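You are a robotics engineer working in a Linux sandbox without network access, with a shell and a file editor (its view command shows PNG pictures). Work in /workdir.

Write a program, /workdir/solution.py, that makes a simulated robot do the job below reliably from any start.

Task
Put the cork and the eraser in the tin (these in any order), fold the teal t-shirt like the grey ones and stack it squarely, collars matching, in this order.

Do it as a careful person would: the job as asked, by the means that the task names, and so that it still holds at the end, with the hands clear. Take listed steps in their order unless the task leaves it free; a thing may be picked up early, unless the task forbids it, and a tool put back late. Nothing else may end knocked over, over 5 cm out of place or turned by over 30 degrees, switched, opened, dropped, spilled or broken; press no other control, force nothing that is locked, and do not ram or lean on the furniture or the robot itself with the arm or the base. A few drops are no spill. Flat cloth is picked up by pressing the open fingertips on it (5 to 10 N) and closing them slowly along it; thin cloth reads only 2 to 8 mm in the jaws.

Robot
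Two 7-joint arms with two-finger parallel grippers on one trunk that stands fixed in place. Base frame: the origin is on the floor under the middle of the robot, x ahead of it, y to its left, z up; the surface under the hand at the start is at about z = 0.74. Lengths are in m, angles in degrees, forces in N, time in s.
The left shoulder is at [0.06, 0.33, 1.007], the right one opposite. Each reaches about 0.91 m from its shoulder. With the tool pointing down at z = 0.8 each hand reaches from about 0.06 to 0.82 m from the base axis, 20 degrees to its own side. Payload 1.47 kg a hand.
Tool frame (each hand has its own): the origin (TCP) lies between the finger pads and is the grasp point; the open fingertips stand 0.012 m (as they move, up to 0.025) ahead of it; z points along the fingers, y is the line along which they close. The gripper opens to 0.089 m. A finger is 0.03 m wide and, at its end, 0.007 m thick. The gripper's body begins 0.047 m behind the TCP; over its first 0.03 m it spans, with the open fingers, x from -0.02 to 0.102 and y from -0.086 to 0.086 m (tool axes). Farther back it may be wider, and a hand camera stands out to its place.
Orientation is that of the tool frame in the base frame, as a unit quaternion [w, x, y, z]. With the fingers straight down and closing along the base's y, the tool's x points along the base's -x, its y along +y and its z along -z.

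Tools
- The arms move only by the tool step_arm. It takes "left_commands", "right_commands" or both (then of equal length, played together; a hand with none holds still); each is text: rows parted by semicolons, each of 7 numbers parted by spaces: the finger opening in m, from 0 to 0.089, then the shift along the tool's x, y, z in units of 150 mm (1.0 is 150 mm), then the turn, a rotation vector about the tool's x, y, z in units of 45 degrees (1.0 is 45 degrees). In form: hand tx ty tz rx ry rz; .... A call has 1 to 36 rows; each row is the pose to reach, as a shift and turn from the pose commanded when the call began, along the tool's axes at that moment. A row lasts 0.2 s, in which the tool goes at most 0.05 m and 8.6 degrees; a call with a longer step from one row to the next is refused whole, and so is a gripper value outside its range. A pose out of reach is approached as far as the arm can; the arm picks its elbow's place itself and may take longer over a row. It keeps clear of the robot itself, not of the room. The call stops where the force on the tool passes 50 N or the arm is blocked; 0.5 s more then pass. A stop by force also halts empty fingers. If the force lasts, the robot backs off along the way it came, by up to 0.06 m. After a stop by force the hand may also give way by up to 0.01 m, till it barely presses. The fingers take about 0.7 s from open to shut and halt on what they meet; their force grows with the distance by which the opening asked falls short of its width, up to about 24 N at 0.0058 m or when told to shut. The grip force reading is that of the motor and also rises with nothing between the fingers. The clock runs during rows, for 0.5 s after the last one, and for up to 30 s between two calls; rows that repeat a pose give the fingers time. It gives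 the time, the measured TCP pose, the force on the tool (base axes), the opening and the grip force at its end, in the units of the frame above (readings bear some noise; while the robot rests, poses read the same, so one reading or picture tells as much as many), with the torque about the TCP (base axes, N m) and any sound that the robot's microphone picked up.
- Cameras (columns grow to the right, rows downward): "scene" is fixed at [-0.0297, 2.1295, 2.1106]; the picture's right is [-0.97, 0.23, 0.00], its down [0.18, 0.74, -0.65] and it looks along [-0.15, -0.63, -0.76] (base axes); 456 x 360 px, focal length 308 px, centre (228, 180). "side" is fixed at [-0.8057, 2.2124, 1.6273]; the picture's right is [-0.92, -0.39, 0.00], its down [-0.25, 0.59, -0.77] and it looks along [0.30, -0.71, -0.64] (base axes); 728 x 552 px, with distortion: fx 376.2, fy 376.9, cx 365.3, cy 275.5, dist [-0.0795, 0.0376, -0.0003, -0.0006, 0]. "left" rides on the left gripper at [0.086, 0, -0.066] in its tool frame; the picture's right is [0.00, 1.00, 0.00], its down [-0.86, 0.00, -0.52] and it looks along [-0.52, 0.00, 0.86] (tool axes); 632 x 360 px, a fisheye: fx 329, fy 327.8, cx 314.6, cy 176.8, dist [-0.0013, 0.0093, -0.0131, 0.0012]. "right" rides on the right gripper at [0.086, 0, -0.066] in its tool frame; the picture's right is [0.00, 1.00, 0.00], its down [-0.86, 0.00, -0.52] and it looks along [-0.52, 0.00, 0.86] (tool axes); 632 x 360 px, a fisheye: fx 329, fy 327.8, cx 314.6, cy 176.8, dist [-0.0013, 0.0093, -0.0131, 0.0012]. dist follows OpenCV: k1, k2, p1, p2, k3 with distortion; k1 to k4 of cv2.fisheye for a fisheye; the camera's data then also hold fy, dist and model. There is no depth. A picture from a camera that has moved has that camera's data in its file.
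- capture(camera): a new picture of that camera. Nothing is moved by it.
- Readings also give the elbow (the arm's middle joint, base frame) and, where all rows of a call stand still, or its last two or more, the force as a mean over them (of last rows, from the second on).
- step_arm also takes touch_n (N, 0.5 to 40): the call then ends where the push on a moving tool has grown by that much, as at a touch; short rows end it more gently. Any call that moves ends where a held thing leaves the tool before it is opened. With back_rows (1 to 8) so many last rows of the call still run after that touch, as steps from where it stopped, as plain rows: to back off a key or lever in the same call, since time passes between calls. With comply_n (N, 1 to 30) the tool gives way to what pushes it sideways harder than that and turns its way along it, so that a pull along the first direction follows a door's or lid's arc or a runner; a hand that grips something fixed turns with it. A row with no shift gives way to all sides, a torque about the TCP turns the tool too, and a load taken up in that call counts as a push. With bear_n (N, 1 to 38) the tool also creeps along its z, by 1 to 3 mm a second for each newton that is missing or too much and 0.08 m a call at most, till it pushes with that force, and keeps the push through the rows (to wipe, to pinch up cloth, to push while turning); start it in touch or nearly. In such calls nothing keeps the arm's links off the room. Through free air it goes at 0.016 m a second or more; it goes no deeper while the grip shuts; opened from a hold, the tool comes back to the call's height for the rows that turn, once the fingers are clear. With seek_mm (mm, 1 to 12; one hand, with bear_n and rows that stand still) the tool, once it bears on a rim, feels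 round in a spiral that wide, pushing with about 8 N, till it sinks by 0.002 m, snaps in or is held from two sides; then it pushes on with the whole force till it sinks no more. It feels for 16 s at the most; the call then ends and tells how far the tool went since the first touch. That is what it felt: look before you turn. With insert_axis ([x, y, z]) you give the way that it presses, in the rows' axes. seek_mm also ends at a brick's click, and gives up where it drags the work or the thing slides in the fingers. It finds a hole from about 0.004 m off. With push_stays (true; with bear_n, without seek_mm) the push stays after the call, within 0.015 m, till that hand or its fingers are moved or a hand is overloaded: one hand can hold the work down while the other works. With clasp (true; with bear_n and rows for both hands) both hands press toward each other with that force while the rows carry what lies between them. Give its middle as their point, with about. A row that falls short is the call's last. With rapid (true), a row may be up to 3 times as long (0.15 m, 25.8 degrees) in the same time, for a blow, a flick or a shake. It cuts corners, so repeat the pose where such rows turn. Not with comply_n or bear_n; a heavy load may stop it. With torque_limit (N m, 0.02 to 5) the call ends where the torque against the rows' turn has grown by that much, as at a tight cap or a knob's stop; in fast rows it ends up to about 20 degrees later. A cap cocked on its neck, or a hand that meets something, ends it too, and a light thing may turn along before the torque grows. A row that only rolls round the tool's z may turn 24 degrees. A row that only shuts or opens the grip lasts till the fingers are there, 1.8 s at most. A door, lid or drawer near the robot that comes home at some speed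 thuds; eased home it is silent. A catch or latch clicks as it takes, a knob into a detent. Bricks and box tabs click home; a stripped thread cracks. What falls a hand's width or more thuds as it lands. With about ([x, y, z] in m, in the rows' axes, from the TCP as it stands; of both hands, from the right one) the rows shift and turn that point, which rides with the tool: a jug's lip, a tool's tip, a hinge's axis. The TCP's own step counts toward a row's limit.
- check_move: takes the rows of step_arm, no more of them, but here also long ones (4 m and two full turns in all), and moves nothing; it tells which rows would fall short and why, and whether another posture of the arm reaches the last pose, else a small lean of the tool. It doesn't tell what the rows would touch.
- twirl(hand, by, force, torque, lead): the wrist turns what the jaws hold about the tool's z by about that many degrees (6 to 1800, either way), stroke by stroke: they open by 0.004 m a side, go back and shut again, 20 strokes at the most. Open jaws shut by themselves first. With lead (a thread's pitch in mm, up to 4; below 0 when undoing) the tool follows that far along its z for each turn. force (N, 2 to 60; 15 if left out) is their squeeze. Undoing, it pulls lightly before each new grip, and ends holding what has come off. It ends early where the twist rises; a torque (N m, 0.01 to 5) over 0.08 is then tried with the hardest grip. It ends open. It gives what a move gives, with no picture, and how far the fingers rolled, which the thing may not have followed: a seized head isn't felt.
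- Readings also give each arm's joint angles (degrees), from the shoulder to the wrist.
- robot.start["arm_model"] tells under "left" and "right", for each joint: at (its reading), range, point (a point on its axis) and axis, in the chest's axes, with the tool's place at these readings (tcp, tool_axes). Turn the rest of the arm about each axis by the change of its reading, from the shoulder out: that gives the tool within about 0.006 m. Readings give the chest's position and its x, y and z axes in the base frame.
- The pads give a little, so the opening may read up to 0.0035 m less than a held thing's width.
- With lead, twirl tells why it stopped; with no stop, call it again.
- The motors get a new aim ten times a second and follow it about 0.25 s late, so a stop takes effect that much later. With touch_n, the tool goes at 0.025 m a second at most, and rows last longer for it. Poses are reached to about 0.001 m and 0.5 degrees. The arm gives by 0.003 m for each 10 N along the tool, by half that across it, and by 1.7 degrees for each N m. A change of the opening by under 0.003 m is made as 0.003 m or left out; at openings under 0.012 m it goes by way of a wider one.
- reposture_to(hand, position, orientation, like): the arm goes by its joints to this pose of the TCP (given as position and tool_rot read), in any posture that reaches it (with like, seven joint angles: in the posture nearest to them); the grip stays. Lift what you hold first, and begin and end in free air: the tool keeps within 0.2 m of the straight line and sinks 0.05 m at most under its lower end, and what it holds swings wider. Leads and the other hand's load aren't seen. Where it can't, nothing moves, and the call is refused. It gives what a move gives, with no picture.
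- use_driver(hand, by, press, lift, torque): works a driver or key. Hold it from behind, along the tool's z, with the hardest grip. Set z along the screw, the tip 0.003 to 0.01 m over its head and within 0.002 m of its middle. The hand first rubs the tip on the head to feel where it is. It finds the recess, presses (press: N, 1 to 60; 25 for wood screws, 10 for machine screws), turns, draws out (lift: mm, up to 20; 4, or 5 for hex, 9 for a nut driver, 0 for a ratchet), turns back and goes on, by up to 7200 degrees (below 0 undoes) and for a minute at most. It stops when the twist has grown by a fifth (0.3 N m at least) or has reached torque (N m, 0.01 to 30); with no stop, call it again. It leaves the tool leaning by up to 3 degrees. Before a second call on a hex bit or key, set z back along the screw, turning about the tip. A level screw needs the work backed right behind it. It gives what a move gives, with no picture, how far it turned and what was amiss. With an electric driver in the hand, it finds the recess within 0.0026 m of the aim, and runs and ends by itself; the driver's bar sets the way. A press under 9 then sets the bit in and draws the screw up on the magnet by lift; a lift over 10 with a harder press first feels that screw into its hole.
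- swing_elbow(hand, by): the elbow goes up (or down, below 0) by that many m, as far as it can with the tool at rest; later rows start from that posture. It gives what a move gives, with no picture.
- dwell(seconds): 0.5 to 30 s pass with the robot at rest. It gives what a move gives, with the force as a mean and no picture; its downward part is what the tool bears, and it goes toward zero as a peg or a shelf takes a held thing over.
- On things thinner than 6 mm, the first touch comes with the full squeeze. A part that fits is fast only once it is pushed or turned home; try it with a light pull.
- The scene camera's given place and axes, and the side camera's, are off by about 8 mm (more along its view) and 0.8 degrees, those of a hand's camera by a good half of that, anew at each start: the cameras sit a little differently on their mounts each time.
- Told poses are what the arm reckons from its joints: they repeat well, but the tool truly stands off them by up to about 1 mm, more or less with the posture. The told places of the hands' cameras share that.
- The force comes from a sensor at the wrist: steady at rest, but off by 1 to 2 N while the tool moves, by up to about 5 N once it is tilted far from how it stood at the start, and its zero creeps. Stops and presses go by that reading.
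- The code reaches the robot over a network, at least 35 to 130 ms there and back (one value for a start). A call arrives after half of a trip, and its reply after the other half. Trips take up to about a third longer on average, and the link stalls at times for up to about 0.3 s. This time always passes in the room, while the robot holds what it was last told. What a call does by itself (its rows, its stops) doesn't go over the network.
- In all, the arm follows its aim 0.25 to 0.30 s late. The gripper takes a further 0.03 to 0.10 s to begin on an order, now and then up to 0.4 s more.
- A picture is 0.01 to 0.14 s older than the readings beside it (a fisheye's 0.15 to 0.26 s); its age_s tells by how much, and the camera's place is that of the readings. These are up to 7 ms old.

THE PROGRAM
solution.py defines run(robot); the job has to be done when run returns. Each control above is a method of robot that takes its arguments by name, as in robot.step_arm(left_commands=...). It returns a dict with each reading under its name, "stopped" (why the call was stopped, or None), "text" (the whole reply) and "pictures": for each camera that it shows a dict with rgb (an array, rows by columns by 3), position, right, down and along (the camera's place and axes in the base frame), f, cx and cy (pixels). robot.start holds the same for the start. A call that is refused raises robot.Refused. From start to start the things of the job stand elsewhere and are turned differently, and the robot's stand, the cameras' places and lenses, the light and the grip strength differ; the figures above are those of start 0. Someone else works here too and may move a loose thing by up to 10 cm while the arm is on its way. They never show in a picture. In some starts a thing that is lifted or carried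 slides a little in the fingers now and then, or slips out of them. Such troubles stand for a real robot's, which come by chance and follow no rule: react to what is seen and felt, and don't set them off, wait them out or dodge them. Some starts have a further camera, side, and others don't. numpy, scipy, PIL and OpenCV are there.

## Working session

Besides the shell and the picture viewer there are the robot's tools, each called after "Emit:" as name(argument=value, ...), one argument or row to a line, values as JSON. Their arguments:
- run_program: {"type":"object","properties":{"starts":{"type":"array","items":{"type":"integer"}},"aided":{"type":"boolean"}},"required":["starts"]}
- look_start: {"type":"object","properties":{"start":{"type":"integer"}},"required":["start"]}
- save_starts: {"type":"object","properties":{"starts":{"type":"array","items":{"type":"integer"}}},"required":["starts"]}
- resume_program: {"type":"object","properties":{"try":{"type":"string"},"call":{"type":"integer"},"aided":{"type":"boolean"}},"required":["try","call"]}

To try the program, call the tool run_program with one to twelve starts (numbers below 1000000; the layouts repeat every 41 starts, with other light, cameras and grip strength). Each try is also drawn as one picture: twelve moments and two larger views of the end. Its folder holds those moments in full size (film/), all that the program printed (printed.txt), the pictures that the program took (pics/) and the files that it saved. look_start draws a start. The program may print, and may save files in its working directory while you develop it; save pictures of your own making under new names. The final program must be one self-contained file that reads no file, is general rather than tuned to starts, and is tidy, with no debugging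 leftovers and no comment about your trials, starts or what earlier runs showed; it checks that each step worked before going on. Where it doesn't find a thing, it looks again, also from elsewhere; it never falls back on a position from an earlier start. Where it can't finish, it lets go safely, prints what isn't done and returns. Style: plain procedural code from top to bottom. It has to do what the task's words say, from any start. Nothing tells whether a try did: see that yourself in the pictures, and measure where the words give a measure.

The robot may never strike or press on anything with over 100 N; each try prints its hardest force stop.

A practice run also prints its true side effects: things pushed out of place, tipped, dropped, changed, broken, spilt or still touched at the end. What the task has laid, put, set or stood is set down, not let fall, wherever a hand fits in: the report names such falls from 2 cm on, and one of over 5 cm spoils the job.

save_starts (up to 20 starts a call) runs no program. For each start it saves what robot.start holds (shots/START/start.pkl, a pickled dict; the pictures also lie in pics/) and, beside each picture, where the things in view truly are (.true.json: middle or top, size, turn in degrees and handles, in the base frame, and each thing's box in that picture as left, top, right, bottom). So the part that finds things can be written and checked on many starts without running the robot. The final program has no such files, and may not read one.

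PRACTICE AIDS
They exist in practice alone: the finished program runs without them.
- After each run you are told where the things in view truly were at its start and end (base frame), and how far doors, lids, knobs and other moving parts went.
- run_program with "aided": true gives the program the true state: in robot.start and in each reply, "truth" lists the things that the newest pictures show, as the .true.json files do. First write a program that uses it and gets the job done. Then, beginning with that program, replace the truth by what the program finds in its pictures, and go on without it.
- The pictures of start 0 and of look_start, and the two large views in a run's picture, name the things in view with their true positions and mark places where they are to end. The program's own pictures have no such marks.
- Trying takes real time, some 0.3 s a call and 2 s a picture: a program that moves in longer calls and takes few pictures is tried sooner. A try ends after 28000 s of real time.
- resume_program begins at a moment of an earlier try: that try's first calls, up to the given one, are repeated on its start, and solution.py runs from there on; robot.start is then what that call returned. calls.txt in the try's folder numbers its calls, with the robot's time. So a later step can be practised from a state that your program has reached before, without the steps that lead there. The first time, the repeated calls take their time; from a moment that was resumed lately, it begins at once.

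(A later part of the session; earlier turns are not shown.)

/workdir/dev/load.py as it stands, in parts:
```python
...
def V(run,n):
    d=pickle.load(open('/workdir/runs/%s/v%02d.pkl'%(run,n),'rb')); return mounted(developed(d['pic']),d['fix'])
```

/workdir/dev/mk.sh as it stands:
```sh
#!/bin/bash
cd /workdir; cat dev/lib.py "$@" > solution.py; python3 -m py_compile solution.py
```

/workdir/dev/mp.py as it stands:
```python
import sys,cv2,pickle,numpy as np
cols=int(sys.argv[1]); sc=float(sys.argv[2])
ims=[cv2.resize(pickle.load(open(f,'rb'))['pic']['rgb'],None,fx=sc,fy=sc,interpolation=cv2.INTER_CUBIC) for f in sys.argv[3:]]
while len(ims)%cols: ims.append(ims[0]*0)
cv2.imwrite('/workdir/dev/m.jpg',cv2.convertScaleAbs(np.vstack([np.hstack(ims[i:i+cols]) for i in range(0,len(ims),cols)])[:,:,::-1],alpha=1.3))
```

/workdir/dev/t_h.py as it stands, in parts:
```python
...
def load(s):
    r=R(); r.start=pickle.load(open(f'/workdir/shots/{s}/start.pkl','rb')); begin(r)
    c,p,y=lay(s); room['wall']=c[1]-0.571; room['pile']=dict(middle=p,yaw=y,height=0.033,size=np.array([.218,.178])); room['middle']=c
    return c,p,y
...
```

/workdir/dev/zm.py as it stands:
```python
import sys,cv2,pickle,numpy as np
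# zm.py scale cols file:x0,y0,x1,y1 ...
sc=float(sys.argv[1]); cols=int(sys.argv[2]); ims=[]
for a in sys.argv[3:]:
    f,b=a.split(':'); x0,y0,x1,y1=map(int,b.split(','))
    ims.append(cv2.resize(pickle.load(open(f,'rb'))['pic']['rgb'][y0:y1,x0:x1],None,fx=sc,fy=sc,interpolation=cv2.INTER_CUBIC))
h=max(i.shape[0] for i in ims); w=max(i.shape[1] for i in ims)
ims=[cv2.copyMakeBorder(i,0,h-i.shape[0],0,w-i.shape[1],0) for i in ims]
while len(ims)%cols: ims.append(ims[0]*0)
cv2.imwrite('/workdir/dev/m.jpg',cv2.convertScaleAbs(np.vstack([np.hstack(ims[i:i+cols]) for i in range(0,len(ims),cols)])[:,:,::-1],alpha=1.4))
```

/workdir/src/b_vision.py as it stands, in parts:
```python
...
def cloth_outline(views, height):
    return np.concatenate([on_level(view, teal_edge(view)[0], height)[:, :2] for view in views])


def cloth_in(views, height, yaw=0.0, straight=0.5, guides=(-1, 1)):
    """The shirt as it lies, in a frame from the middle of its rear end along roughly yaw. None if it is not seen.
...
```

```bash
cd /workdir; cat src/d_fold.py src/d_stack.py src/e_run.py
```

```text
# ---------------------------------------------------------------- handling cloth

def edge_grip(edge, way, camera, opening, dip=4, clear=0.004, splay=0):
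    """A pinch of the cloth's edge: one finger stands clear of it on the mat, the other on the cloth.

    way points from the edge into the cloth and camera to the side for the hand's camera;
    dip lowers the outer finger, and splay leans the hand to its camera's side.
    """
    yaw = heading(way) + (90 if flat(heading(way))[:, 1] @ camera < 0 else -90)
    grip = {"edge": edge, "way": way, "level": down(yaw, -splay), "opening": opening, "depth": opening - clear,
            "open at": edge + (opening / 2 - clear) * way, "shut at": edge + (opening - clear) * way}
    grip["axes"] = rolled(grip, -dip)
    return grip


def rolled(grip, angle):
    """The grip's axes with the fingers swung back toward the edge."""
    return Rotation.from_rotvec(np.cross(UP, level(grip["way"])) * angle, degrees=True).as_matrix() @ grip["level"]


def approach(grip, height):
    return pose(above(grip["open at"], height), grip["axes"], grip["opening"])


def hover(hand, grip):
    tips = above(grip["open at"], 0.1)
    return pose(tips, leaning(hand, tips, grip["axes"], SIDEWAYS)[0], grip["opening"])


def press(robot, hands, force):
    """Let the hands sink till they bear on what is under them. False if they do not."""
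    for _ in range(4):
        play(robot, {hand: [here(hand)] * 6 for hand in hands}, bear_n=force)
        if all(arm[hand]["force"][2] > force - 1.6 for hand in hands):
            status("pressed")  #DEV
            return True
    status("not pressed")  #DEV
    return False


def pinch(robot, grips, thickness):
    """Press the open fingers on the cloth and close them, the inner one staying in its place. True if all hold cloth."""
    if not (move(robot, {hand: [approach(grip, thickness + 0.03)] for hand, grip in grips.items()}, wait=1)
            and move(robot, {hand: [approach(grip, thickness)] for hand, grip in grips.items()}, step=0.015, wait=1)):
        return False
    press(robot, grips, 6)
    closed = np.minimum(np.arange(1, 11) / 8, 1)
    play(robot, {hand: [here(hand, f * level(grip["way"]) * grip["opening"] / 2, (1 - f) * grip["opening"]) for f in closed]
                 for hand, grip in grips.items()}, bear_n=6)
    status("pinched")  #DEV
    return all(holds(hand) for hand in grips)


def holds(hand):
    return arm[hand]["asked"] == 0 and arm[hand]["width"] > 0.0008


def unpinch(robot, grips):
    """Undo a pinch on the spot, the outer finger spreading the edge out again."""
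    move(robot, {hand: [here(hand, 0.003 * UP - level(grip["way"]) * (grip["opening"] - arm[hand]["asked"]) / 2, grip["opening"])]
                 for hand, grip in grips.items()}, wait=2)
    move(robot, {hand: [here(hand, 0.008 * UP)] for hand in grips})
    move(robot, {hand: [here(hand, -0.6 * grip["opening"] * level(grip["way"]))] for hand, grip in grips.items()}, step=0.012)
    rise(robot, grips)


def follow(robot, rows):
    """Carry the cloth along the rows, going on as long as one hand has it. Gives the last row reached."""
    last, done = len(next(iter(rows.values()))) - 1, -1
    for _ in range(3):
        if play(robot, {hand: r[done + 1:] for hand, r in rows.items()}):
            return last
        done = int(np.argmin(sum(np.linalg.norm([row[0] - arm[hand]["place"] for row in r], axis=1) for hand, r in rows.items())))
        if done == last or not any(holds(hand) for hand in rows) or all(holds(hand) for hand in rows):
            break
    return done


def arch(start, end, first_axes, last_axes, count, ceiling):
    """Poses that take pinched cloth over a crease: up and down like a roof, so that it neither drags nor pleats."""
    span = np.linalg.norm((end - start)[:2])
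    turn = Rotation.from_matrix(last_axes @ first_axes.T).as_rotvec()
    poses = []
    for f in np.arange(1, count + 1) / count:
        lift = ((1.1 * f * span) ** -8 + (0.8 * (1 - f) * span + 1e-6) ** -8 + ceiling ** -8) ** -0.125
        axes = Rotation.from_rotvec(turn * max(f - 0.3, 0) / 0.7).as_matrix() @ first_axes
        poses.append(pose(start + f * (end - start) + lift * UP, axes, 0))
    return poses


def release(robot, strokes):
    """Open the fingers and stroke the pinched edge out with them."""
    move(robot, {hand: [here(hand, opening=0.026)] for hand in strokes}, wait=2)
    move(robot, {hand: [here(hand, stroke + 0.002 * UP)] for hand, stroke in strokes.items()}, step=0.012)
    move(robot, {hand: [here(hand, 0.03 * UP)] for hand in strokes}, step=0.015)
    rise(robot, strokes)


def lay_over(robot, cloth, grips, goals, height, roll=20, ceiling=0.2):
    """Pinch the edges and lay them over to their goals, the fingers ending at this height and rolled by so much."""
    ends, ways = {}, {}
    for hand, grip in grips.items():
        end = above(goals[hand] - grip["depth"] * grip["way"], height)
        far = end + 0.035 * level(grip["way"])
        for angle in (roll, 0):
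            axes, lean = leaning(hand, far, rolled(grip, angle), SIDEWAYS)
            if lean == 0:
                break
        ends[hand] = (end, axes)
        ways[hand] = [hover(hand, grip), approach(grip, 0), *arch(above(grip["shut at"], 0.003), end, grip["axes"], axes, 8, ceiling), pose(far, axes, 0)]
    for hand in set(HANDS) - set(grips):
        rest(robot, hand)
    get_ready(robot, ways)
    if not still_there(snap(robot, max(grips)), cloth):
        return
    if not pinch(robot, grips, cloth["height"] + 0.005):
        return unpinch(robot, grips)
    count = 10 + int(max(np.linalg.norm(goals[hand] - grips[hand]["edge"]) for hand in grips) / 0.02)
    follow(robot, {hand: arch(tips_of(hand), end, arm[hand]["axes"], axes, count, ceiling) for hand, (end, axes) in ends.items()})
    status("over")  #DEV
    release(robot, {hand: 0.035 * level(grip["way"]) for hand, grip in grips.items()})


def slide(robot, stops, height):
    """Press the open right hand on the cloth from this height and slide it; each stop is a place and the turn made by then."""
    path = stops[:1]
    for (start, before), (goal, after) in zip(stops, stops[1:]):
        count = int(abs(after - before) // 60) + int(np.linalg.norm(goal - start) > 0.002 or after != before)
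        path += [(start + f * (goal - start), before + f * (after - before)) for f in np.arange(1, count + 1) / max(count, 1)]
    rest(robot, "left")
    options = []
    for yaw in (0, -90, -180, -270):
        way = [pose(above(xy, height), down(yaw + turn), 0.08) for xy, turn in path]
        way.insert(0, (way[0][0] + 0.09 * UP, *way[0][1:]))
        options.append((plan({"right": way})[0] + 0.01 * (yaw % 180 > 0), way))
    way = min(options, key=lambda option: option[0])[1]
    get_ready(robot, {"right": way})
    move(robot, {"right": [(way[1][0] + 0.02 * UP, *way[1][1:])]}, wait=1)
    move(robot, {"right": way[1:2]}, step=0.01, wait=1)
    if press(robot, ["right"], 4):
        for place, axes, opening in way[2:]:
            move(robot, {"right": [(np.append(place[:2], arm["right"]["place"][2]), axes, opening)]}, step=0.008, turn=5, bear_n=4)
    status("slid")  #DEV
    move(robot, {"right": [here("right", 0.03 * UP)]}, step=0.015)


# ---------------------------------------------------------------- folding the shirt

def measure(robot, xy, lens, *shape):
    """Measure the shirt from right above it, looking from other places too if need be; shape is passed on to cloth_in."""
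    for yaw, higher in ((-180, 0), (-180, 0), (-165, 0.04), (-195, 0.08)):
        view = look(robot, xy - [0.015, 0], yaw, min(lens + higher, 0.48))
        rim = cloth_outline([view], 0)
        middle = np.percentile(rim, [1, 99], axis=0).mean(0) if len(rim) else room["middle"]
        cloth = cloth_in([view], *shape)
        if cloth and np.linalg.norm(middle - xy) < 0.05:
            describe("cloth", cloth)  #DEV
            return cloth
        xy = middle
    raise Stuck("the teal t-shirt does not lie as it should")


def measure_again(robot, shirt, guides):
    return measure(robot, middle_of(shirt), 0.44, 0.004, shirt["yaw"], 0.5, guides)


def fold_sleeve(robot, shirt):
    """Lay the right sleeve onto the back, so that it ends up under its side and cannot turn over later."""
    for _ in range(4):
        u, v = tip_of(shirt, -1)
        if -v < shirt["half"] + 0.04:
            return shirt
        along, left = flat(shirt["yaw"]).T
        grip = edge_grip(at(shirt, u - 0.005, v), left, -along, 0.034, clear=0)
        lay_over(robot, shirt, {"right": grip}, {"right": at(shirt, u - 0.005, -2 * (shirt["half"] + 0.012) - v)}, 0.017)
        shirt = measure_again(robot, shirt, (-1, 1))
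    raise Stuck("the sleeve does not fold in")


def fold_side(robot, shirt, sign, keep):
    """Lay the left (sign 1) or right side over the back, so that the shirt keeps this width."""
    far, near = HANDS[::sign]
    for _ in range(4):
        crease = keep - shirt["half"]
        along, left = flat(shirt["yaw"]).T
        u, v = np.abs(tip_of(shirt, sign))
        spots = {near: (0.02, side_of(shirt, sign, 0.02), 0.004, 0)}
        if u > 0.55 * shirt["length"] and v > max(spots[near][1], crease) + 0.04:
            spots[far] = (u - 0.005, v, -0.002, -0.012)
        else:
            spots[far] = (0.75 * shirt["length"], side_of(shirt, sign, 0.75 * shirt["length"]), 0.003, 0.002)
        spots = {hand: place for hand, place in spots.items() if place[1] > crease + 0.022}
        if not spots:
            return shirt
        grips = {hand: edge_grip(at(shirt, u, sign * v), -sign * left, -along, min(0.034, v - crease - 0.005), clear=clear) for hand, (u, v, clear, _) in spots.items()}
        goals = {hand: at(shirt, u, sign * (2 * crease - v - further)) for hand, (u, v, _, further) in spots.items()}
        lay_over(robot, shirt, grips, goals, 0.015)
        shirt = measure_again(robot, shirt, (-sign,))
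    raise Stuck("the t-shirt's side does not fold in")


def fold_collar(robot, strip):
    """Roll the collar's end over onto the hem, and give the bundle."""
    full = strip["length"]
    for _ in range(5):
        along, left = flat(strip["yaw"]).T
        beyond = at(strip, full, 0)[0] - 0.724
        if beyond > 0:
            start = at(strip, 0.11, 0)
            slide(robot, [(start, 0), (start - (beyond + 0.005) * along, 0)], 0.008)
        else:
            middle = (side_of(strip, 1, full - 0.05) - side_of(strip, -1, full - 0.05)) / 2
            grips, goals = {}, {}
            for hand, sign in zip(HANDS, (1, -1)):
                u = end_of(strip, middle + sign * 0.068) - 0.002
                grips[hand] = edge_grip(at(strip, u, middle + sign * 0.068), -along, sign * left, 0.04, 3, 0.004, 8)
                goals[hand] = at(strip, 0.895 * full - u, sign * 0.068)
            lay_over(robot, strip, grips, goals, 0.026, 15, 0.11)
            cloth = measure(robot, at(strip, 0.1, 0), 0.36, 0.015, strip["yaw"] + 180, 0.8)
            if cloth["length"] < 0.6 * full:
                return cloth
        strip = measure_again(robot, strip, (-1, 1))
        if strip["length"] < full - 0.03:
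            break
    raise Stuck("the t-shirt does not fold in half")


def fold(robot):
    width = room["pile"]["size"][1] + 0.002
    shirt = measure(robot, middle_of(room["shirt"]), 0.44, 0.0025, room["shirt"]["yaw"])
    room["hem"] = shirt["origin"][0]
    shirt = fold_side(robot, shirt, 1, shirt["half"] + width / 2)
    shirt = fold_sleeve(robot, shirt)
    shirt = fold_side(robot, shirt, -1, width)
    room["strip"] = shirt; checkpoint("strip")  #DEV
    return fold_collar(robot, shirt)


# ---------------------------------------------------------------- stacking

def stage(robot, bundle):
    """Slide the bundle beside the pile, its collar pointing nearly the same way."""
    pile = room["pile"]
    goal, yaw = pile["middle"] + flat(pile["yaw"] - 7)[:, 1] * 0.33, pile["yaw"] - 22
    for _ in range(4):
        start, turn = middle_of(bundle), wrap(yaw - bundle["yaw"])
        if np.linalg.norm(start - goal) < 0.03 and abs(turn) < 9:
            return bundle
        inward = np.maximum(start, [room["hem"] + 0.12, -1])
        slide(robot, [(start, 0), (inward, 0), (goal, turn)], 0.02)
        bundle = measure(robot, goal, 0.34, 0.015, yaw, 0.8)
    raise Stuck("the folded t-shirt does not slide to the pile")


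def haul(bundle, grips, stroke, short):
    """The hands' ways that draw the bundle up onto the pile, stopping short by so much; the last pose ends the stroke after letting go."""
    pile = room["pile"]
    turn = pile["yaw"] - bundle["yaw"]
    left = flat(pile["yaw"])[:, 1]
    top = pile["height"] + 0.009
    ways = {}
    for hand, roll, splay, lead, out in (("left", 45, 5, 0.006, stroke), ("right", 30, 0, -0.004, 0.025)):
        grip = grips[hand]
        start, back = grip["shut at"], grip["way"]
        end = pile["middle"] + flat(turn) @ (start - middle_of(bundle)) + (short + lead) * left
        axes = rot("z", turn) @ rolled(grip, roll) @ rot("y", -splay)
        low = 0.014 + np.abs(axes[2, :2]) @ [0.015, 0.011]
        ways[hand] = [pose(above(start - 0.02 * back, 0.06), grip["axes"], 0), pose(above(start - 0.05 * back, top + 0.06), grip["level"], 0)]
        ways[hand] += [pose(above(end + v * left, top + over), axes, 0) for v, over in ((0.1, 0.06), (0.02, 0.045), (0, low), (-out, low + 0.008))]
    return ways


def draw_on(robot, bundle):
    """Pinch the bundle's side with both hands and draw it onto the pile. False if it has not left the mat."""
    along, left = flat(bundle["yaw"]).T
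    spots = {"left": (0.032, -along, 15), "right": (bundle["length"] - 0.048, along, 0)}
    grips = {hand: edge_grip(at(bundle, u, -side_of(bundle, -1, u)), left, camera, 0.054, 8, 0.005, splay) for hand, (u, camera, splay) in spots.items()}
    for stroke, short in ((0.025, 0), (0.012, 0), (0, 0), (0, 0.008), (0, 0.016), (0, 0.03)):
        ways = haul(bundle, grips, stroke, short)
        whole = {hand: [approach(grips[hand], 0.1), approach(grips[hand], 0), *ways[hand]] for hand in HANDS}
        if plan(whole)[0] < 0.8:
            break
    log("haul", stroke, short)  #DEV
    get_ready(robot, whole)
    if not still_there(snap(robot, "right"), bundle):
        return False
    if not pinch(robot, grips, 0.018):
        unpinch(robot, grips)
        return False
    for first, last in ((0, 2), (2, 5)):
        rows = spaced({hand: [here(hand), *way[first:last]] for hand, way in ways.items()}, 0.015, 5)
        follow(robot, {hand: r[1:] for hand, r in rows.items()})
        status("hauled")  #DEV
    move(robot, {hand: [here(hand, 0.007 * UP, 0.03)] for hand in HANDS}, wait=3)
    move(robot, {hand: [here(hand, way[-1][0] - way[-2][0] - 0.007 * UP)] for hand, way in ways.items()}, step=0.01)
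    move(robot, {hand: [here(hand, 0.02 * UP - 0.06 * arm[hand]["axes"][:, 2])] for hand in HANDS}, step=0.015)
    move(robot, {"left": [here("left", (0, 0.3, 0.08))]})
    return True


def on_pile(robot):
    """The bundle as it lies on the pile, and the shift and the turn that would square it."""
    pile = room["pile"]
    for shift in ((0, 0), (0.03, 0.05)):
        bundle = cloth_in([look(robot, pile["middle"] + shift, -270, 0.4, 4)], pile["height"] + 0.024, pile["yaw"], 0.8)
        if bundle:
            describe("stacked", bundle); log("OFF", (middle_of(bundle) - pile["middle"]) @ flat(pile["yaw"]), bundle["yaw"] - pile["yaw"])  #DEV
            return bundle, pile["middle"] - middle_of(bundle), wrap(pile["yaw"] - bundle["yaw"])
    raise Stuck("the folded t-shirt is not on the pile")


def stack(robot, bundle):
    locate_pile(robot)
    log("pile", room["pile"])  #DEV
    for _ in range(4):
        bundle = stage(robot, bundle)
        room["bundle"] = bundle; checkpoint("staged")  #DEV
        if draw_on(robot, bundle):
            break
        bundle = measure(robot, middle_of(bundle), 0.34, 0.015, bundle["yaw"], 0.8)
    else:
        raise Stuck("the folded t-shirt cannot be pinched")
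    checkpoint("drawn")  #DEV
    pile = room["pile"]
    for attempt in range(4):
        bundle, shift, turn = on_pile(robot)
        error = np.abs(shift @ flat(pile["yaw"])).max() + 0.1 * np.radians(abs(turn))
        if error < 0.013 or attempt == 3:
            break
        slide(robot, [(middle_of(bundle), 0), (middle_of(bundle) + shift, turn)], pile["height"] + 0.03)
    if error > 0.025 or np.abs([bundle["length"], 2 * bundle["half"]] - pile["size"]).max() > 0.025:
        raise Stuck("the t-shirt does not lie squarely on the pile")


# ---------------------------------------------------------------- the job

def let_go(robot):
    """Set down what the hands still hold, and take them clear."""
    for hand in HANDS:
        if holds(hand):
            move(robot, {hand: [here(hand, (TABLE + 0.005 - tips_of(hand)[2]) * UP)]}, step=0.005, touch_n=3)
            move(robot, {hand: [here(hand, opening=arm[hand]["width"] + 0.025)]}, wait=2)
    rise(robot, HANDS, 0.16)
    for hand in HANDS:
        rest(robot, hand)


def begin(robot):
    room.update(chest=np.array(robot.start["chest position"], float))
    for hand in HANDS:
        arm[hand] = {"model": robot.start["arm_model"][hand], "asked": OPEN}
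    note(robot.start)


def run(robot):
    begin(robot)
    to_do = ["put the cork in the tin", "put the eraser in the tin", "fold the teal t-shirt", "stack it on the grey ones"]
    try:
        views = survey(robot)
        checkpoint("survey")  #DEV
        stow(robot, "cork", "eraser", views)
        to_do.pop(0)
        stow(robot, "eraser", "cork", views)
        to_do.pop(0)
        checkpoint("tin")  #DEV
        bundle = fold(robot)
        to_do.pop(0)
        room["bundle"] = bundle; checkpoint("bundle")  #DEV
        stack(robot, bundle)
        to_do.pop(0)
    except (Stuck, robot.Refused) as why:
        print(f"Stopped, as {why}. Not done: {'; '.join(to_do)}.")
    if not to_do: look(robot, room["pile"]["middle"], -270, 0.22, 45)  #DEV
    let_go(robot)
```

```bash
cd /workdir; cat src/c_tin.py; cat dev/load.py; cat dev/t_h.py; cat src/mk.sh mk.sh 2>/dev/null; ls runs | tail -20
```

```text
# ---------------------------------------------------------------- looking round

def survey(robot):
    """Calibrate the hands' cameras, find the pile and the wall, and give the views taken."""
    first = {hand: developed(robot.start["pictures"][hand]) for hand in HANDS}
    place, axes = arm["right"]["place"], arm["right"]["axes"]
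    arm["left"]["fix"] = calibrate([first["left"]], arm["left"]["place"], arm["left"]["axes"])
    arm["right"]["fix"] = calibrate([first["right"]], place, axes)
    centres, radii = balls("right", arm["right"]["joints"][None])
    room["wall"] = (centres[0, :, 1] - radii).min()
    move(robot, {"left": [(REST["left"], arm["left"]["axes"], OPEN)]})

    views = [first["right"], look(robot, np.array([0.47, 0.22]), -90, 0.42, 8), look(robot, np.array([0.51, 0.03]), -180, 0.45)]
    rim = cloth_outline(views[1:], 0)
    if len(rim) < 300:
        raise Stuck("the teal t-shirt is not in sight")
    room["middle"] = np.percentile(rim, [1, 99], axis=0).mean(0)
    views.append(look(robot, room["middle"] + [0.02, -0.37], -270, 0.42, 8))
    arm["right"]["fix"] = calibrate(views, place, axes)
    views = [mounted(view, arm["right"]["fix"]) for view in views]
    room["mat"] = mat_hue(views)

    room["shirt"] = cloth_in(views[1:], 0.0025) or measure(robot, room["middle"], 0.44, 0.0025)
    guess = np.array([0.495 * room["shirt"]["length"], 1.1 * room["shirt"]["half"]])
    rough = find_pile(views[-1:], room["middle"] + [-0.03, -0.42], 0.2, guess)
    room["pile"] = rough or {"middle": room["middle"] + [-0.05, -0.42], "size": guess}
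    views += locate_pile(robot)
    room["wall"] = find_wall(views[-3:], room["pile"])
    room["tin"] = find_tin(views[-1], room["middle"] + [0.15, -0.35], 0.25) or find_tin(views[-3], room["middle"] + [0.15, -0.35], 0.25)
    log("survey", room["middle"], room["wall"], room["pile"], room["tin"])  #DEV
    return views


def locate_pile(robot):
    """Measure the pile from two places above it, and give the two views."""
    near, size = room["pile"]["middle"], room["pile"]["size"]
    for shift in ((0, 0), (0, 0), (0.12, 0.04), (-0.08, 0.04)):
        views = [look(robot, near + shift + [along, 0], -270, 0.34, 8) for along in (-0.03, 0.07)]
        pile = find_pile(views, near, 0.18, size)
        if pile:
            seen_whole = np.abs(pile["middle"] - near - shift).max() < 0.05
            near = pile["middle"]
            if seen_whole:
                room["pile"] = pile
                return views
    raise Stuck("the pile of grey shirts is not in sight")


def locate_tin(robot):
    """Find the tin from above, and give the view."""
    near = room["tin"]["middle"] if room["tin"] else room["middle"] + [0.2, -0.35]
    for shift, yaw, height in (((0, 0.01), -180, 0.3), ((-0.04, 0.04), -270, 0.42), ((0, 0.2), -180, 0.42), ((-0.2, 0.1), -270, 0.42)):
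        view = look(robot, near + shift, yaw, height, 8)
        room["tin"] = find_tin(view, near + shift, 0.2)
        if room["tin"]:
            log("tin", room["tin"])  #DEV
            return view
    raise Stuck("the tin is not in sight")


def search(robot, name, near):
    """Look for the cork or the eraser, first where it was and then all round the shirt."""
    round_shirt = [((-0.05, -0.28), -270), ((-0.05, 0.27), -90), ((-0.08, 0), -180), ((-0.05, -0.12), -90), ((0.17, -0.3), -180), ((0.17, 0.1), -180)]
    places = [] if near is None else [(near, -180), (near, -90)]
    for xy, yaw in places + [(room["middle"] + shift, yaw) for shift, yaw in round_shirt]:
        thing = spot([look(robot, np.maximum(xy, [0.3, room["wall"] + 0.2]), yaw, 0.38)], name, near)
        if thing:
            return thing
    raise Stuck(f"the {name} is not in sight")


# ---------------------------------------------------------------- the cork and the eraser

def grip_for(hand, name, thing, goal):
    """How to take the thing and how to set it down at goal, with the same lean so that it lands as it stood."""
    def lean(xy, yaw):
        return leaning(hand, above(xy, 0.05), down(yaw), down(yaw)[:, 1])[1]

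    def outward(xy):
        return heading(shoulder(hand) - above(xy, 0))

    start = outward(thing["middle"])
    if name == "cork":
        choices = [(start, 0.06, 0)]
    else:
        choices = [(start + wrap(thing["yaw"] + turn - start, 180), opening, cost) for turn, opening, cost in ((0, 0.055, 0), (90, 0.07, 20))]
    yaw, opening, _ = min(choices, key=lambda choice: lean(thing["middle"], choice[0]) + choice[2])
    pitch = max(lean(thing["middle"], yaw), lean(goal, outward(goal)))
    height = (0.012 if name == "cork" else 0.005) + 0.015 * np.sin(np.radians(pitch))
    return {"take": down(yaw, pitch), "put": down(outward(goal), pitch), "pitch": pitch, "opening": opening, "height": height}


def set_down(robot, hand, xy, height):
    """Lower the held thing till it stands, and let go. False, still holding it, if it meets something higher up."""
    axes = arm[hand]["axes"]
    if move(robot, {hand: [pose(above(xy, height + 0.008), axes, 0)]}, step=0.004, touch_n=3):
        move(robot, {hand: [pose(above(xy, height - 0.008), axes, 0)]}, step=0.002, touch_n=2.5)
    log("set down at %.4f" % (tips_of(hand)[2] - TABLE - height))  #DEV
    if tips_of(hand)[2] > TABLE + height + 0.013 and arm[hand]["width"] > 0.012:
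        move(robot, {hand: [here(hand, 0.02 * UP)]})
        return False
    move(robot, {hand: [here(hand, opening=arm[hand]["width"] + 0.014)]}, wait=1)
    move(robot, {hand: [here(hand, 0.03 * UP)]}, step=0.015)
    return True


def carry(robot, name, thing, goal):
    """One try at bringing the thing to goal; the left hand brings over what the right one cannot reach.

    Gives the place to look for the thing afterwards, and whether it was set down there.
    """
    hand, floor = "right", 0.004
    if grip_for(hand, name, thing, goal)["pitch"] > 33:
        hand, floor, goal = "left", 0.0, room["middle"] + [-0.12, -0.21]
    pile = room["pile"]["middle"]
    for _ in range(4):
        grip, xy = grip_for(hand, name, thing, goal), thing["middle"]
        waiting = pose(above(xy, 0.11), grip["take"], grip["opening"])
        taking = pose(above(xy, grip["height"]), grip["take"], 0.03)[:2] + (grip["opening"],)
        past_pile = [min(goal[0], pile[0] + 0.17), max(goal[1], pile[1] + 0.17, min(xy[1], pile[1] + 0.3))]
        way = [pose(above(point, grip["height"] + 0.042), grip[turn], 0) for point, turn in ((xy, "take"), (past_pile, "put"), (goal, "put"))]
        get_ready(robot, {hand: [waiting, taking, *way]})
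        move(robot, {hand: [waiting]}, wait=2)
        thing = spot([snap(robot, hand)], name, xy)
        log("hover", name, xy, thing, "pitch", grip["pitch"], "opening", grip["opening"])  #DEV
        if thing is None:
            return xy, False
        if np.linalg.norm(thing["middle"] - xy) < 0.015:
            break
    else:
        return thing["middle"], False

    shift = level(thing["middle"] - xy)
    xy = thing["middle"]
    taking, way[0] = ((place + shift, axes, opening) for place, axes, opening in (taking, way[0]))
    move(robot, {hand: [(taking[0] + 0.04 * UP, *taking[1:])]})
    thing = spot([snap(robot, hand)], name, xy)
    log("low", thing)  #DEV
    if thing and np.linalg.norm(thing["middle"] - xy) > 0.012:
        return thing["middle"], False
    if not move(robot, {hand: [taking]}, step=0.005, touch_n=4):
        return xy, False
    move(robot, {hand: [here(hand, opening=0)]})
    log("gripped %.4f" % arm[hand]["width"])  #DEV
    if arm[hand]["width"] < 0.012:
        move(robot, {hand: [here(hand, opening=grip["opening"])]})
        return xy, False

    move(robot, {hand: way}, step=0.03)
    if arm[hand]["width"] < 0.012:
        return tips_of(hand)[:2], False
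    if np.linalg.norm(tips_of(hand)[:2] - goal) < 0.01 and set_down(robot, hand, goal, grip["height"] + floor):
        return goal, hand == "right"
    move(robot, {hand: way[1::-1]}, step=0.03)
    if not set_down(robot, hand, xy, grip["height"] + 0.004):
        raise Stuck(f"there is no free place for the {name}")
    return xy, False


def in_tin(thing):
    offset = (thing["middle"] - room["tin"]["middle"]) @ flat(room["tin"]["yaw"])
    return abs(offset[0]) < 0.078 and abs(offset[1]) < 0.043


def stow(robot, name, other, views):
    """Put the thing into the tin, at the end that the other one leaves free, and see that it lies there."""
    thing = spot(views, name) or search(robot, name, None)
    view = room.pop("tin view", None) or locate_tin(robot)
    for _ in range(8):
        middle, along = room["tin"]["middle"], flat(room["tin"]["yaw"])[:, 0]
        taken = spot([view], other, middle)
        side = -np.sign((taken["middle"] - middle) @ along) if taken and in_tin(taken) else -np.sign(along[1] + 1e-6)
        near, delivered = carry(robot, name, thing, middle + 0.034 * side * along)
        view = locate_tin(robot)
        thing = spot([view], name, near if not delivered else room["tin"]["middle"])
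        log("after carry", name, delivered, thing)  #DEV
        if thing and in_tin(thing):
            room["tin view"] = view
            return
        thing = search(robot, name, near)
    raise Stuck(f"the {name} did not get into the tin")

import pickle,sys,os
os.chdir('/workdir/dev')
exec(''.join(open('/workdir/src/'+f).read() for f in ['dev_head.py','a_motion.py','b_vision.py','c_tin.py']+sorted(x for x in os.listdir('/workdir/src') if x.startswith('d_'))+['e_run.py']))
def V(run,n):
    d=pickle.load(open('/workdir/runs/%s/v%02d.pkl'%(run,n),'rb')); return mounted(developed(d['pic']),d['fix'])
exec(open('/workdir/dev/load.py').read())
import json,time
def lay(s):
    T=json.load(open(f'/workdir/shots/{s}/pics/000_scene.true.json'))['things']+json.load(open(f'/workdir/shots/{s}/pics/000_right.true.json'))['things']
    sh=[t for t in T if 'teal' in t['name']][0]; p=max([t for t in T if 'folded' in t['name']],key=lambda t:t['centre'][2])
    return np.array(sh['centre'][:2]),np.array(p['centre'][:2]),p['yaw']+90
class R: pass
def load(s):
    r=R(); r.start=pickle.load(open(f'/workdir/shots/{s}/start.pkl','rb')); begin(r)
    c,p,y=lay(s); room['wall']=c[1]-0.571; room['pile']=dict(middle=p,yaw=y,height=0.033,size=np.array([.218,.178])); room['middle']=c
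    return c,p,y
def fake(mid,yaw,L=0.222,h=0.093):
    us=np.arange(0,L,0.005); rim=np.vstack([np.c_[us,us*0+h],np.c_[us,us*0-h]])
    return dict(origin=mid-flat(yaw)[:,0]*L/2,yaw=yaw,length=L,half=h,rim=rim)
if __name__=='__main__':
    def log(*a): print(*a)
    for s in map(int,sys.argv[1:]):
        c,p,y=load(s); print('start',s,p,y); t=time.time()
        best_haul([fake(p+flat(y+o/3)@[0,0.33],y+o) for o in (0,-25)]); print(time.time()-t)
#!/bin/bash
cd /workdir/src; cat dev_head.py a_motion.py b_vision.py c_tin.py $(ls d_*.py 2>/dev/null) e_run.py "$@" | grep -v '#FINAL' > ../solution.py; python3 -m py_compile ../solution.py
022_start35
022_start7
023_start7
024_start0
024_start11
024_start15
024_start19
024_start2
024_start27
024_start30
024_start36
025_start0
026_start0
027_start0
028_start0
029_start0
030_start0
031_start0
032_start19
032_start7
```

```bash
cd /workdir; cat runs/032_start7/log.txt | cut -c1-230 | tail -70
```

```text
  71.9    truth grey [0.5, -0.417, 0.771] -89.0
  71.9 tin {'middle': array([ 0.7567, -0.3935]), 'yaw': 68, 'score': 0.98095006}
  71.9 after carry eraser True {'middle': array([ 0.7729, -0.3583]), 'yaw': 177.63095092773438, 'rank': 1.2026882101071341}
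  71.9 == checkpoint tin
  71.9 plan ['right'] 0.00 gap 0.290 wall 0.161 faults 0.00 0.00
  74.6 picture v13
  74.6    truth {'centre': [0.571, 0.02, 0.742], 'top_z': 0.747, 'corners': [[0.339, 0.187, 0.742], [0.34, -0.146, 0.742], [0.686, -0.232, 0.743], [0.686, 0.273, 0.743]]}
  74.6 cloth [0.3389 0.0191] yaw 0.0 len 0.4482 half 0.1658
  74.6    left  [166. 166. 166. 166. 166. 166. 215. 241. 258. 211. 131.] right [166. 166. 166. 166. 166. 166. 214. 242. 259. 211. 130.]
  74.6    end   [434. 446. 443. 436. 434. 436. 443. 447. 434.]
  74.6 plan ['right', 'left'] 0.00 gap 0.090 wall 0.161 faults 0.00 0.00
  81.4 picture v14
  81.4    truth {'centre': [0.571, 0.02, 0.742], 'top_z': 0.747, 'corners': [[0.339, 0.187, 0.742], [0.34, -0.146, 0.742], [0.686, -0.232, 0.743], [0.686, 0.273, 0.743]]}
  81.4 still there? 326 [0.0013 0.0027 0.0247]
  85.8 pressed | l tip=[0.6711 0.2581 0.0026] F=[-0.7  0.8  5.9] w=0.0341 | r tip=[0.3594 0.1729 0.0014] F=[-0.5 -0.7  6.9] w=0.0348
  88.4 pinched | l tip=[0.6721 0.2421 0.0017] F=[-0.3  1.6  5.9] w=0.0029 | r tip=[0.3597 0.1569 0.0018] F=[-0.4  1.5  6.1] w=0.0047
  94.2 over | l tip=[ 0.6672 -0.0114  0.012 ] F=[ 0.1 -0.1  0.1] w=0.0029 | r tip=[0.3588 0.0616 0.0107] F=[0.2 0.1 0.4] w=0.0044
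 102.1 plan ['right'] 0.00 gap 0.268 wall 0.161 faults 0.00 0.00
 108.2 picture v15
 108.2    truth {'centre': [0.568, -0.01, 0.744], 'top_z': 0.762, 'corners': [[0.338, 0.106, 0.753], [0.336, -0.142, 0.742], [0.683, -0.23, 0.742], [0.767, 0.105, 0.744]]}
 108.2 plan ['right'] 0.00 gap 0.336 wall 0.160 faults 0.00 0.00
 109.7 picture v16
 109.7    truth {'centre': [0.568, -0.01, 0.744], 'top_z': 0.762, 'corners': [[0.338, 0.106, 0.753], [0.336, -0.142, 0.742], [0.683, -0.23, 0.742], [0.767, 0.105, 0.744]]}
 109.7 cloth [ 0.3366 -0.015 ] yaw -0.6 len 0.4455 half 0.1265
 109.7    left  [126. 126. 126. 126. 127. 128. 129. 129. 129. 129. 129.] right [127. 127. 127. 127. 127. 127. 174. 201. 218. 169.  87.]
 109.7    end   [417. 424. 433. 445. 441. 434. 432. 433. 440.]
 109.7 plan ['right'] 0.00 gap 0.452 wall 0.074 faults 0.00 0.00
 114.5 picture v17
 114.5    truth {'centre': [0.568, -0.01, 0.744], 'top_z': 0.762, 'corners': [[0.338, 0.106, 0.753], [0.336, -0.142, 0.742], [0.683, -0.23, 0.742], [0.767, 0.105, 0.744]]}
 114.5    truth grey [0.5, -0.417, 0.771] -89.0
 114.5 still there? 276 [0.0012 0.0014 0.0016]
 118.9 pressed | l tip=[0.3    0.4201 0.2846] F=[-0.2 -0.2 -0.3] w=0.0260 | r tip=[ 0.6691 -0.2192  0.0024] F=[-0.8 -1.   6.4] w=0.0343
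 121.5 pinched | l tip=[0.3    0.4201 0.2846] F=[ 0.   0.  -0.1] w=0.0260 | r tip=[ 0.6696 -0.2023  0.002 ] F=[-0.3 -1.4  5.2] w=0.0039
 125.5 over | l tip=[0.3001 0.4201 0.2846] F=[-0.2 -0.1 -0.3] w=0.0260 | r tip=[ 0.6655 -0.1105  0.0122] F=[-0.1 -0.4  0.6] w=0.0039
 130.4 plan ['right'] 0.00 gap 0.298 wall 0.161 faults 0.00 0.00
 136.1 picture v18
 136.1    truth {'centre': [0.568, -0.008, 0.745], 'top_z': 0.762, 'corners': [[0.338, 0.106, 0.753], [0.337, -0.146, 0.742], [0.724, -0.151, 0.752], [0.763, 0.106, 0.752]]}
 136.1 cloth [ 0.3366 -0.0174] yaw -0.0 len 0.4459 half 0.1276
 136.1    left  [128. 129. 128. 128. 128. 128. 128. 128. 127. 126. 126.] right [128. 128. 128. 128. 128. 127. 138. 139. 137. 137.  86.]
 136.1    end   [416. 424. 432. 446. 440. 433. 432. 434. 443.]
 136.1 plan ['left', 'right'] 0.00 gap 0.050 wall 0.116 faults 0.00 0.00
 143.9 picture v19
 143.9    truth {'centre': [0.568, -0.008, 0.745], 'top_z': 0.762, 'corners': [[0.338, 0.106, 0.753], [0.337, -0.146, 0.742], [0.724, -0.151, 0.752], [0.763, 0.106, 0.752]]}
 143.9    truth grey [0.5, -0.417, 0.771] -89.0
 143.9 still there? 245 [0.0012 0.0015 0.0018]
 149.9 pressed | l tip=[ 0.3568 -0.1334  0.0008] F=[-1.2  1.2  6.4] w=0.0341 | r tip=[ 0.6719 -0.1394  0.0023] F=[-1.7 -0.4  6. ] w=0.0341
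 152.5 pinched | l tip=[ 0.3579 -0.1178  0.0013] F=[-0.2 -1.7  4.9] w=0.0029 | r tip=[ 0.673  -0.1245  0.0035] F=[-0.5 -1.7  5.7] w=0.0044
 156.7 over | l tip=[ 0.3556 -0.023   0.0113] F=[ 1.2 -0.6  1. ] w=0.0029 | r tip=[ 0.669  -0.0144  0.0121] F=[-0.3 -0.4  0.8] w=0.0044
 163.7 plan ['right'] 0.00 gap 0.299 wall 0.161 faults 0.00 0.00
 169.6 picture v20
 169.6    truth {'centre': [0.567, 0.024, 0.748], 'top_z': 0.783, 'corners': [[0.336, 0.106, 0.751], [0.34, -0.077, 0.747], [0.764, -0.055, 0.743], [0.76, 0.115, 0.75]]}
 169.6 cloth [0.3367 0.0161] yaw 1.8 len 0.4446 half 0.0928
 169.6    left  [93. 93. 93. 93. 93. 93. 93. 91. 90. 90. 88.] right [96. 95. 94. 93. 91. 91. 88. 86. 86. 86. 86.]
 169.6    end   [427. 442. 436. 432. 431. 434. 441. 443. 430.]
 169.6 == checkpoint strip
 169.6 plan ['right'] 0.00 gap 0.273 wall 0.161 faults 0.00 0.00
 178.3 pressed | l tip=[0.3003 0.4201 0.2852] F=[0.2 0.  0. ] w=0.0255 | r tip=[0.4475 0.0202 0.0051] F=[-0.5 -0.3  3.8] w=0.0809
 180.5 slid | l tip=[0.3003 0.4201 0.2852] F=[ 0.1 -0.1 -0.1] w=0.0255 | r tip=[0.3867 0.0175 0.0051] F=[1.8 0.  4.1] w=0.0809
 183.0 plan ['right'] 0.00 gap 0.263 wall 0.161 faults 0.00 0.00
 188.2 picture v21
 188.2    truth {'centre': [0.506, 0.021, 0.748], 'top_z': 0.784, 'corners': [[0.276, 0.101, 0.741], [0.278, -0.078, 0.752], [0.707, -0.057, 0.744], [0.7, 0.114, 0.751]]}
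 188.2 plan ['right'] 0.00 gap 0.245 wall 0.161 faults 0.00 0.00
 189.8 picture v22
 189.8    truth {'centre': [0.506, 0.021, 0.748], 'top_z': 0.784, 'corners': [[0.276, 0.101, 0.741], [0.278, -0.078, 0.752], [0.707, -0.057, 0.744], [0.7, 0.114, 0.751]]}
 189.8 plan ['right'] 0.00 gap 0.267 wall 0.120 faults 0.00 0.00
 191.3 picture v23
 191.3    truth {'centre': [0.506, 0.021, 0.748], 'top_z': 0.784, 'corners': [[0.276, 0.101, 0.741], [0.278, -0.078, 0.752], [0.707, -0.057, 0.744], [0.7, 0.114, 0.751]]}
 191.3 plan ['right'] 0.00 gap 0.223 wall 0.161 faults 0.00 0.00
 193.1 picture v24
 193.1    truth {'centre': [0.506, 0.021, 0.748], 'top_z': 0.784, 'corners': [[0.276, 0.101, 0.741], [0.278, -0.078, 0.752], [0.707, -0.057, 0.744], [0.7, 0.114, 0.751]]}
```

```bash
cd /workdir; cat > dev/t7.py <<'E'
exec(open('/workdir/dev/load.py').read())
for n in (20,21,22,23,24):
    v=V('032_start7',n); rim=cloth_outline([v],0.004); c=cloth_in([v],0.004,1.8,0.5,(-1,1))
    print(n,len(rim),np.percentile(rim,[1,99],axis=0).ravel(), c and (c['origin'],c['yaw'],c['length'],c['half']))
E
python3 dev/t7.py; python3 dev/mp.py 2 1.0 runs/032_start7/v2[0-3].pkl
```

```text
20 631 [ 0.3324 -0.0789  0.7797  0.1173] (array([0.3368, 0.0143]), 2.5546137330755405, 0.4451767807663843, 0.09273706944055846)
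21 528 [ 0.2906 -0.0821  0.7208  0.1152] None
22 581 [ 0.2719 -0.0819  0.7195  0.1157] None
23 525 [ 0.2729 -0.0818  0.721   0.1145] None
24 518 [ 0.2736 -0.082   0.7213  0.1156] None
```

View /workdir/dev/m.jpg

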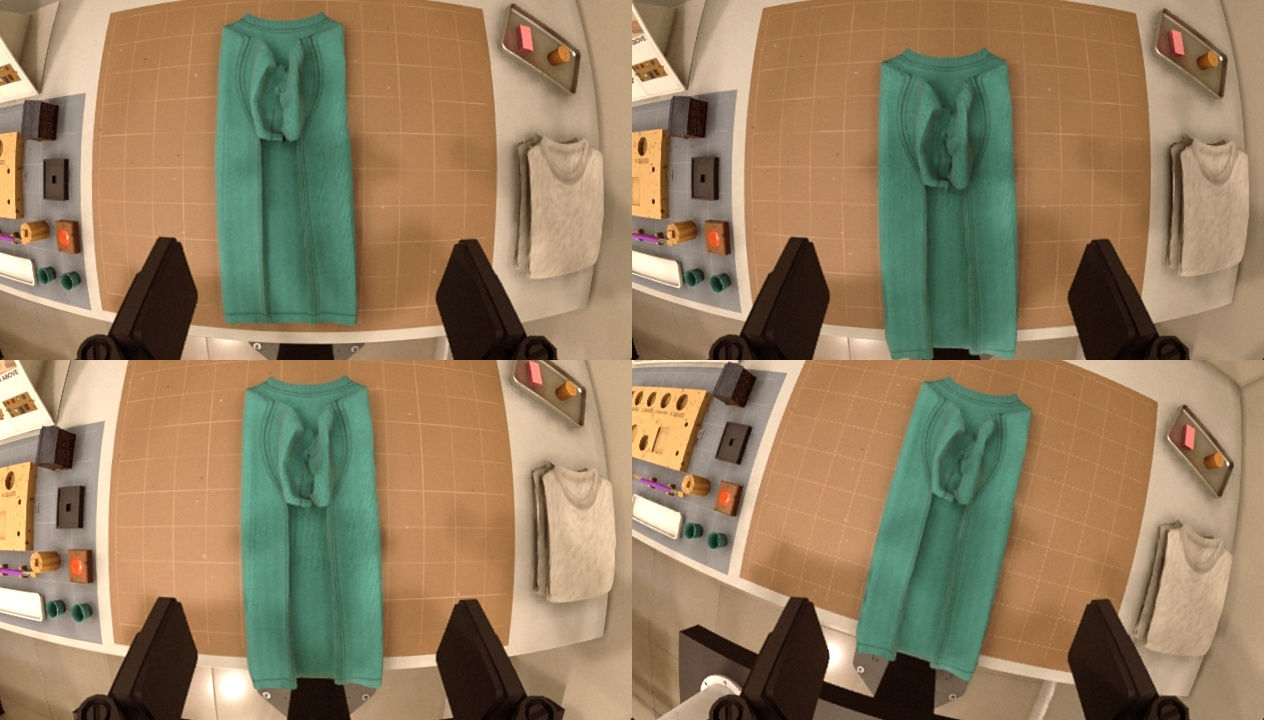

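```bash
cd /workdir; python3 dev/zm.py 2.2 3 runs/032_start7/v16.pkl:200,0,440,220 runs/032_start7/v18.pkl:200,0,440,220 runs/032_start7/v20.pkl:170,0,410,220 runs/032_start19/v1[5-9].pkl:190,0,430,220 runs/032_start19/v20.pkl:190,0,430,220; grep -n "picture\|cloth \|over \|== " runs/032_start19/log.txt | cut -c1-200
```

```text
4:   6.3 picture v01
7:   9.3 picture v02
10:  11.6 picture v03
15:  15.6 picture v04
19:  17.2 picture v05
23:  17.2 == checkpoint survey
25:  22.5 picture v06
30:  27.2 picture v07
33:  27.2 hover cork [ 0.4782 -0.3085] {'middle': array([ 0.4744, -0.3096]), 'yaw': 162.09275817871094, 'rank': 2.0936014280891433} pitch 0 opening 0.06
34:  28.4 picture v08
42:  46.9 picture v09
48:  52.7 picture v10
50:  52.7 hover eraser [0.446  0.2349] {'middle': array([0.4469, 0.2348]), 'yaw': 111.13492774963379, 'rank': 2.4920994392024625} pitch 0 opening 0.055
51:  54.0 picture v11
58:  75.3 picture v12
63:  75.3 == checkpoint tin
65:  78.5 picture v13
67:  78.5 cloth [ 0.2373 -0.0307] yaw 0.3 len 0.4484 half 0.1656
71:  84.8 picture v14
76:  99.0 over | l tip=[ 0.5683 -0.0588  0.012 ] F=[-0.1  0.1  0.4] w=0.0044 | r tip=[0.257  0.0125 0.0135] F=[-0.1  0.4 -0.8] w=0.0041
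78: 113.6 picture v15
81: 114.9 picture v16
83: 114.9 cloth [ 0.2372 -0.0631] yaw -0.4 len 0.4453 half 0.1282
87: 119.9 picture v17
93: 131.5 over | l tip=[0.3    0.4202 0.2844] F=[ 0.1 -0.2  0. ] w=0.0263 | r tip=[ 0.5663 -0.1595  0.0145] F=[-0.4  0.1  1.1] w=0.0041
95: 142.4 picture v18
97: 142.4 cloth [ 0.2366 -0.0671] yaw 0.6 len 0.4449 half 0.1281
101: 150.1 picture v19
107: 162.5 over | l tip=[ 0.2559 -0.0735  0.0111] F=[-0.6 -0.1  0.1] w=0.0030 | r tip=[ 0.5683 -0.0569  0.0117] F=[-0.4 -0.2  1.7] w=0.0044
109: 175.6 picture v20
111: 175.6 cloth [ 0.2367 -0.0368] yaw 3.8 len 0.4413 half 0.0947
114: 175.6 == checkpoint strip
116: 183.8 picture v21
121: 199.9 over | l tip=[0.2222 0.0306 0.0216] F=[ 0.3 -0.8  0.4] w=0.0059 | r tip=[ 0.232  -0.1075  0.025 ] F=[ 0.3  0.1 -1.1] w=0.0019
128: 218.9 picture v22
130: 218.9 cloth [ 0.4159 -0.0269] yaw 184.0 len 0.2160 half 0.0959
133: 218.9 == checkpoint bundle
135: 220.9 picture v23
139: 222.3 picture v24
147: 252.2 picture v25
150: 252.2 cloth [ 0.2818 -0.101 ] yaw -20.9 len 0.2206 half 0.0958
153: 252.2 == checkpoint staged
156: 258.3 picture v26
164: 281.1 == checkpoint drawn
166: 289.6 picture v27
174: 292.1 picture v28Traceback (most recent call last):
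  File "/workdir/dev/zm.py", line 6, in <module>
    ims.append(cv2.resize(pickle.load(open(f,'rb'))['pic']['rgb'][y0:y1,x0:x1],None,fx=sc,fy=sc,interpolation=cv2.INTER_CUBIC))
                                      ~~~~^^^^^^^^
FileNotFoundError: [Errno 2] No such file or directory: 'runs/032_start19/v1[5-9].pkl'
```

```bash
cd /workdir; cat dev/zm.py; cat dev/mp.py
```

```text
import sys,cv2,pickle,numpy as np
# zm.py scale cols file:x0,y0,x1,y1 ...
sc=float(sys.argv[1]); cols=int(sys.argv[2]); ims=[]
for a in sys.argv[3:]:
    f,b=a.split(':'); x0,y0,x1,y1=map(int,b.split(','))
    ims.append(cv2.resize(pickle.load(open(f,'rb'))['pic']['rgb'][y0:y1,x0:x1],None,fx=sc,fy=sc,interpolation=cv2.INTER_CUBIC))
h=max(i.shape[0] for i in ims); w=max(i.shape[1] for i in ims)
ims=[cv2.copyMakeBorder(i,0,h-i.shape[0],0,w-i.shape[1],0) for i in ims]
while len(ims)%cols: ims.append(ims[0]*0)
cv2.imwrite('/workdir/dev/m.jpg',cv2.convertScaleAbs(np.vstack([np.hstack(ims[i:i+cols]) for i in range(0,len(ims),cols)])[:,:,::-1],alpha=1.4))
import sys,cv2,pickle,numpy as np
cols=int(sys.argv[1]); sc=float(sys.argv[2])
ims=[cv2.resize(pickle.load(open(f,'rb'))['pic']['rgb'],None,fx=sc,fy=sc,interpolation=cv2.INTER_CUBIC) for f in sys.argv[3:]]
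while len(ims)%cols: ims.append(ims[0]*0)
cv2.imwrite('/workdir/dev/m.jpg',cv2.convertScaleAbs(np.vstack([np.hstack(ims[i:i+cols]) for i in range(0,len(ims),cols)])[:,:,::-1],alpha=1.3))
```

```bash
cd /workdir; B=190,0,430,220; python3 dev/zm.py 2 3 runs/032_start7/v16.pkl:$B runs/032_start7/v18.pkl:$B runs/032_start7/v20.pkl:$B runs/032_start19/v16.pkl:$B runs/032_start19/v18.pkl:$B runs/032_start19/v20.pkl:$B
```

```text
(no output)
```

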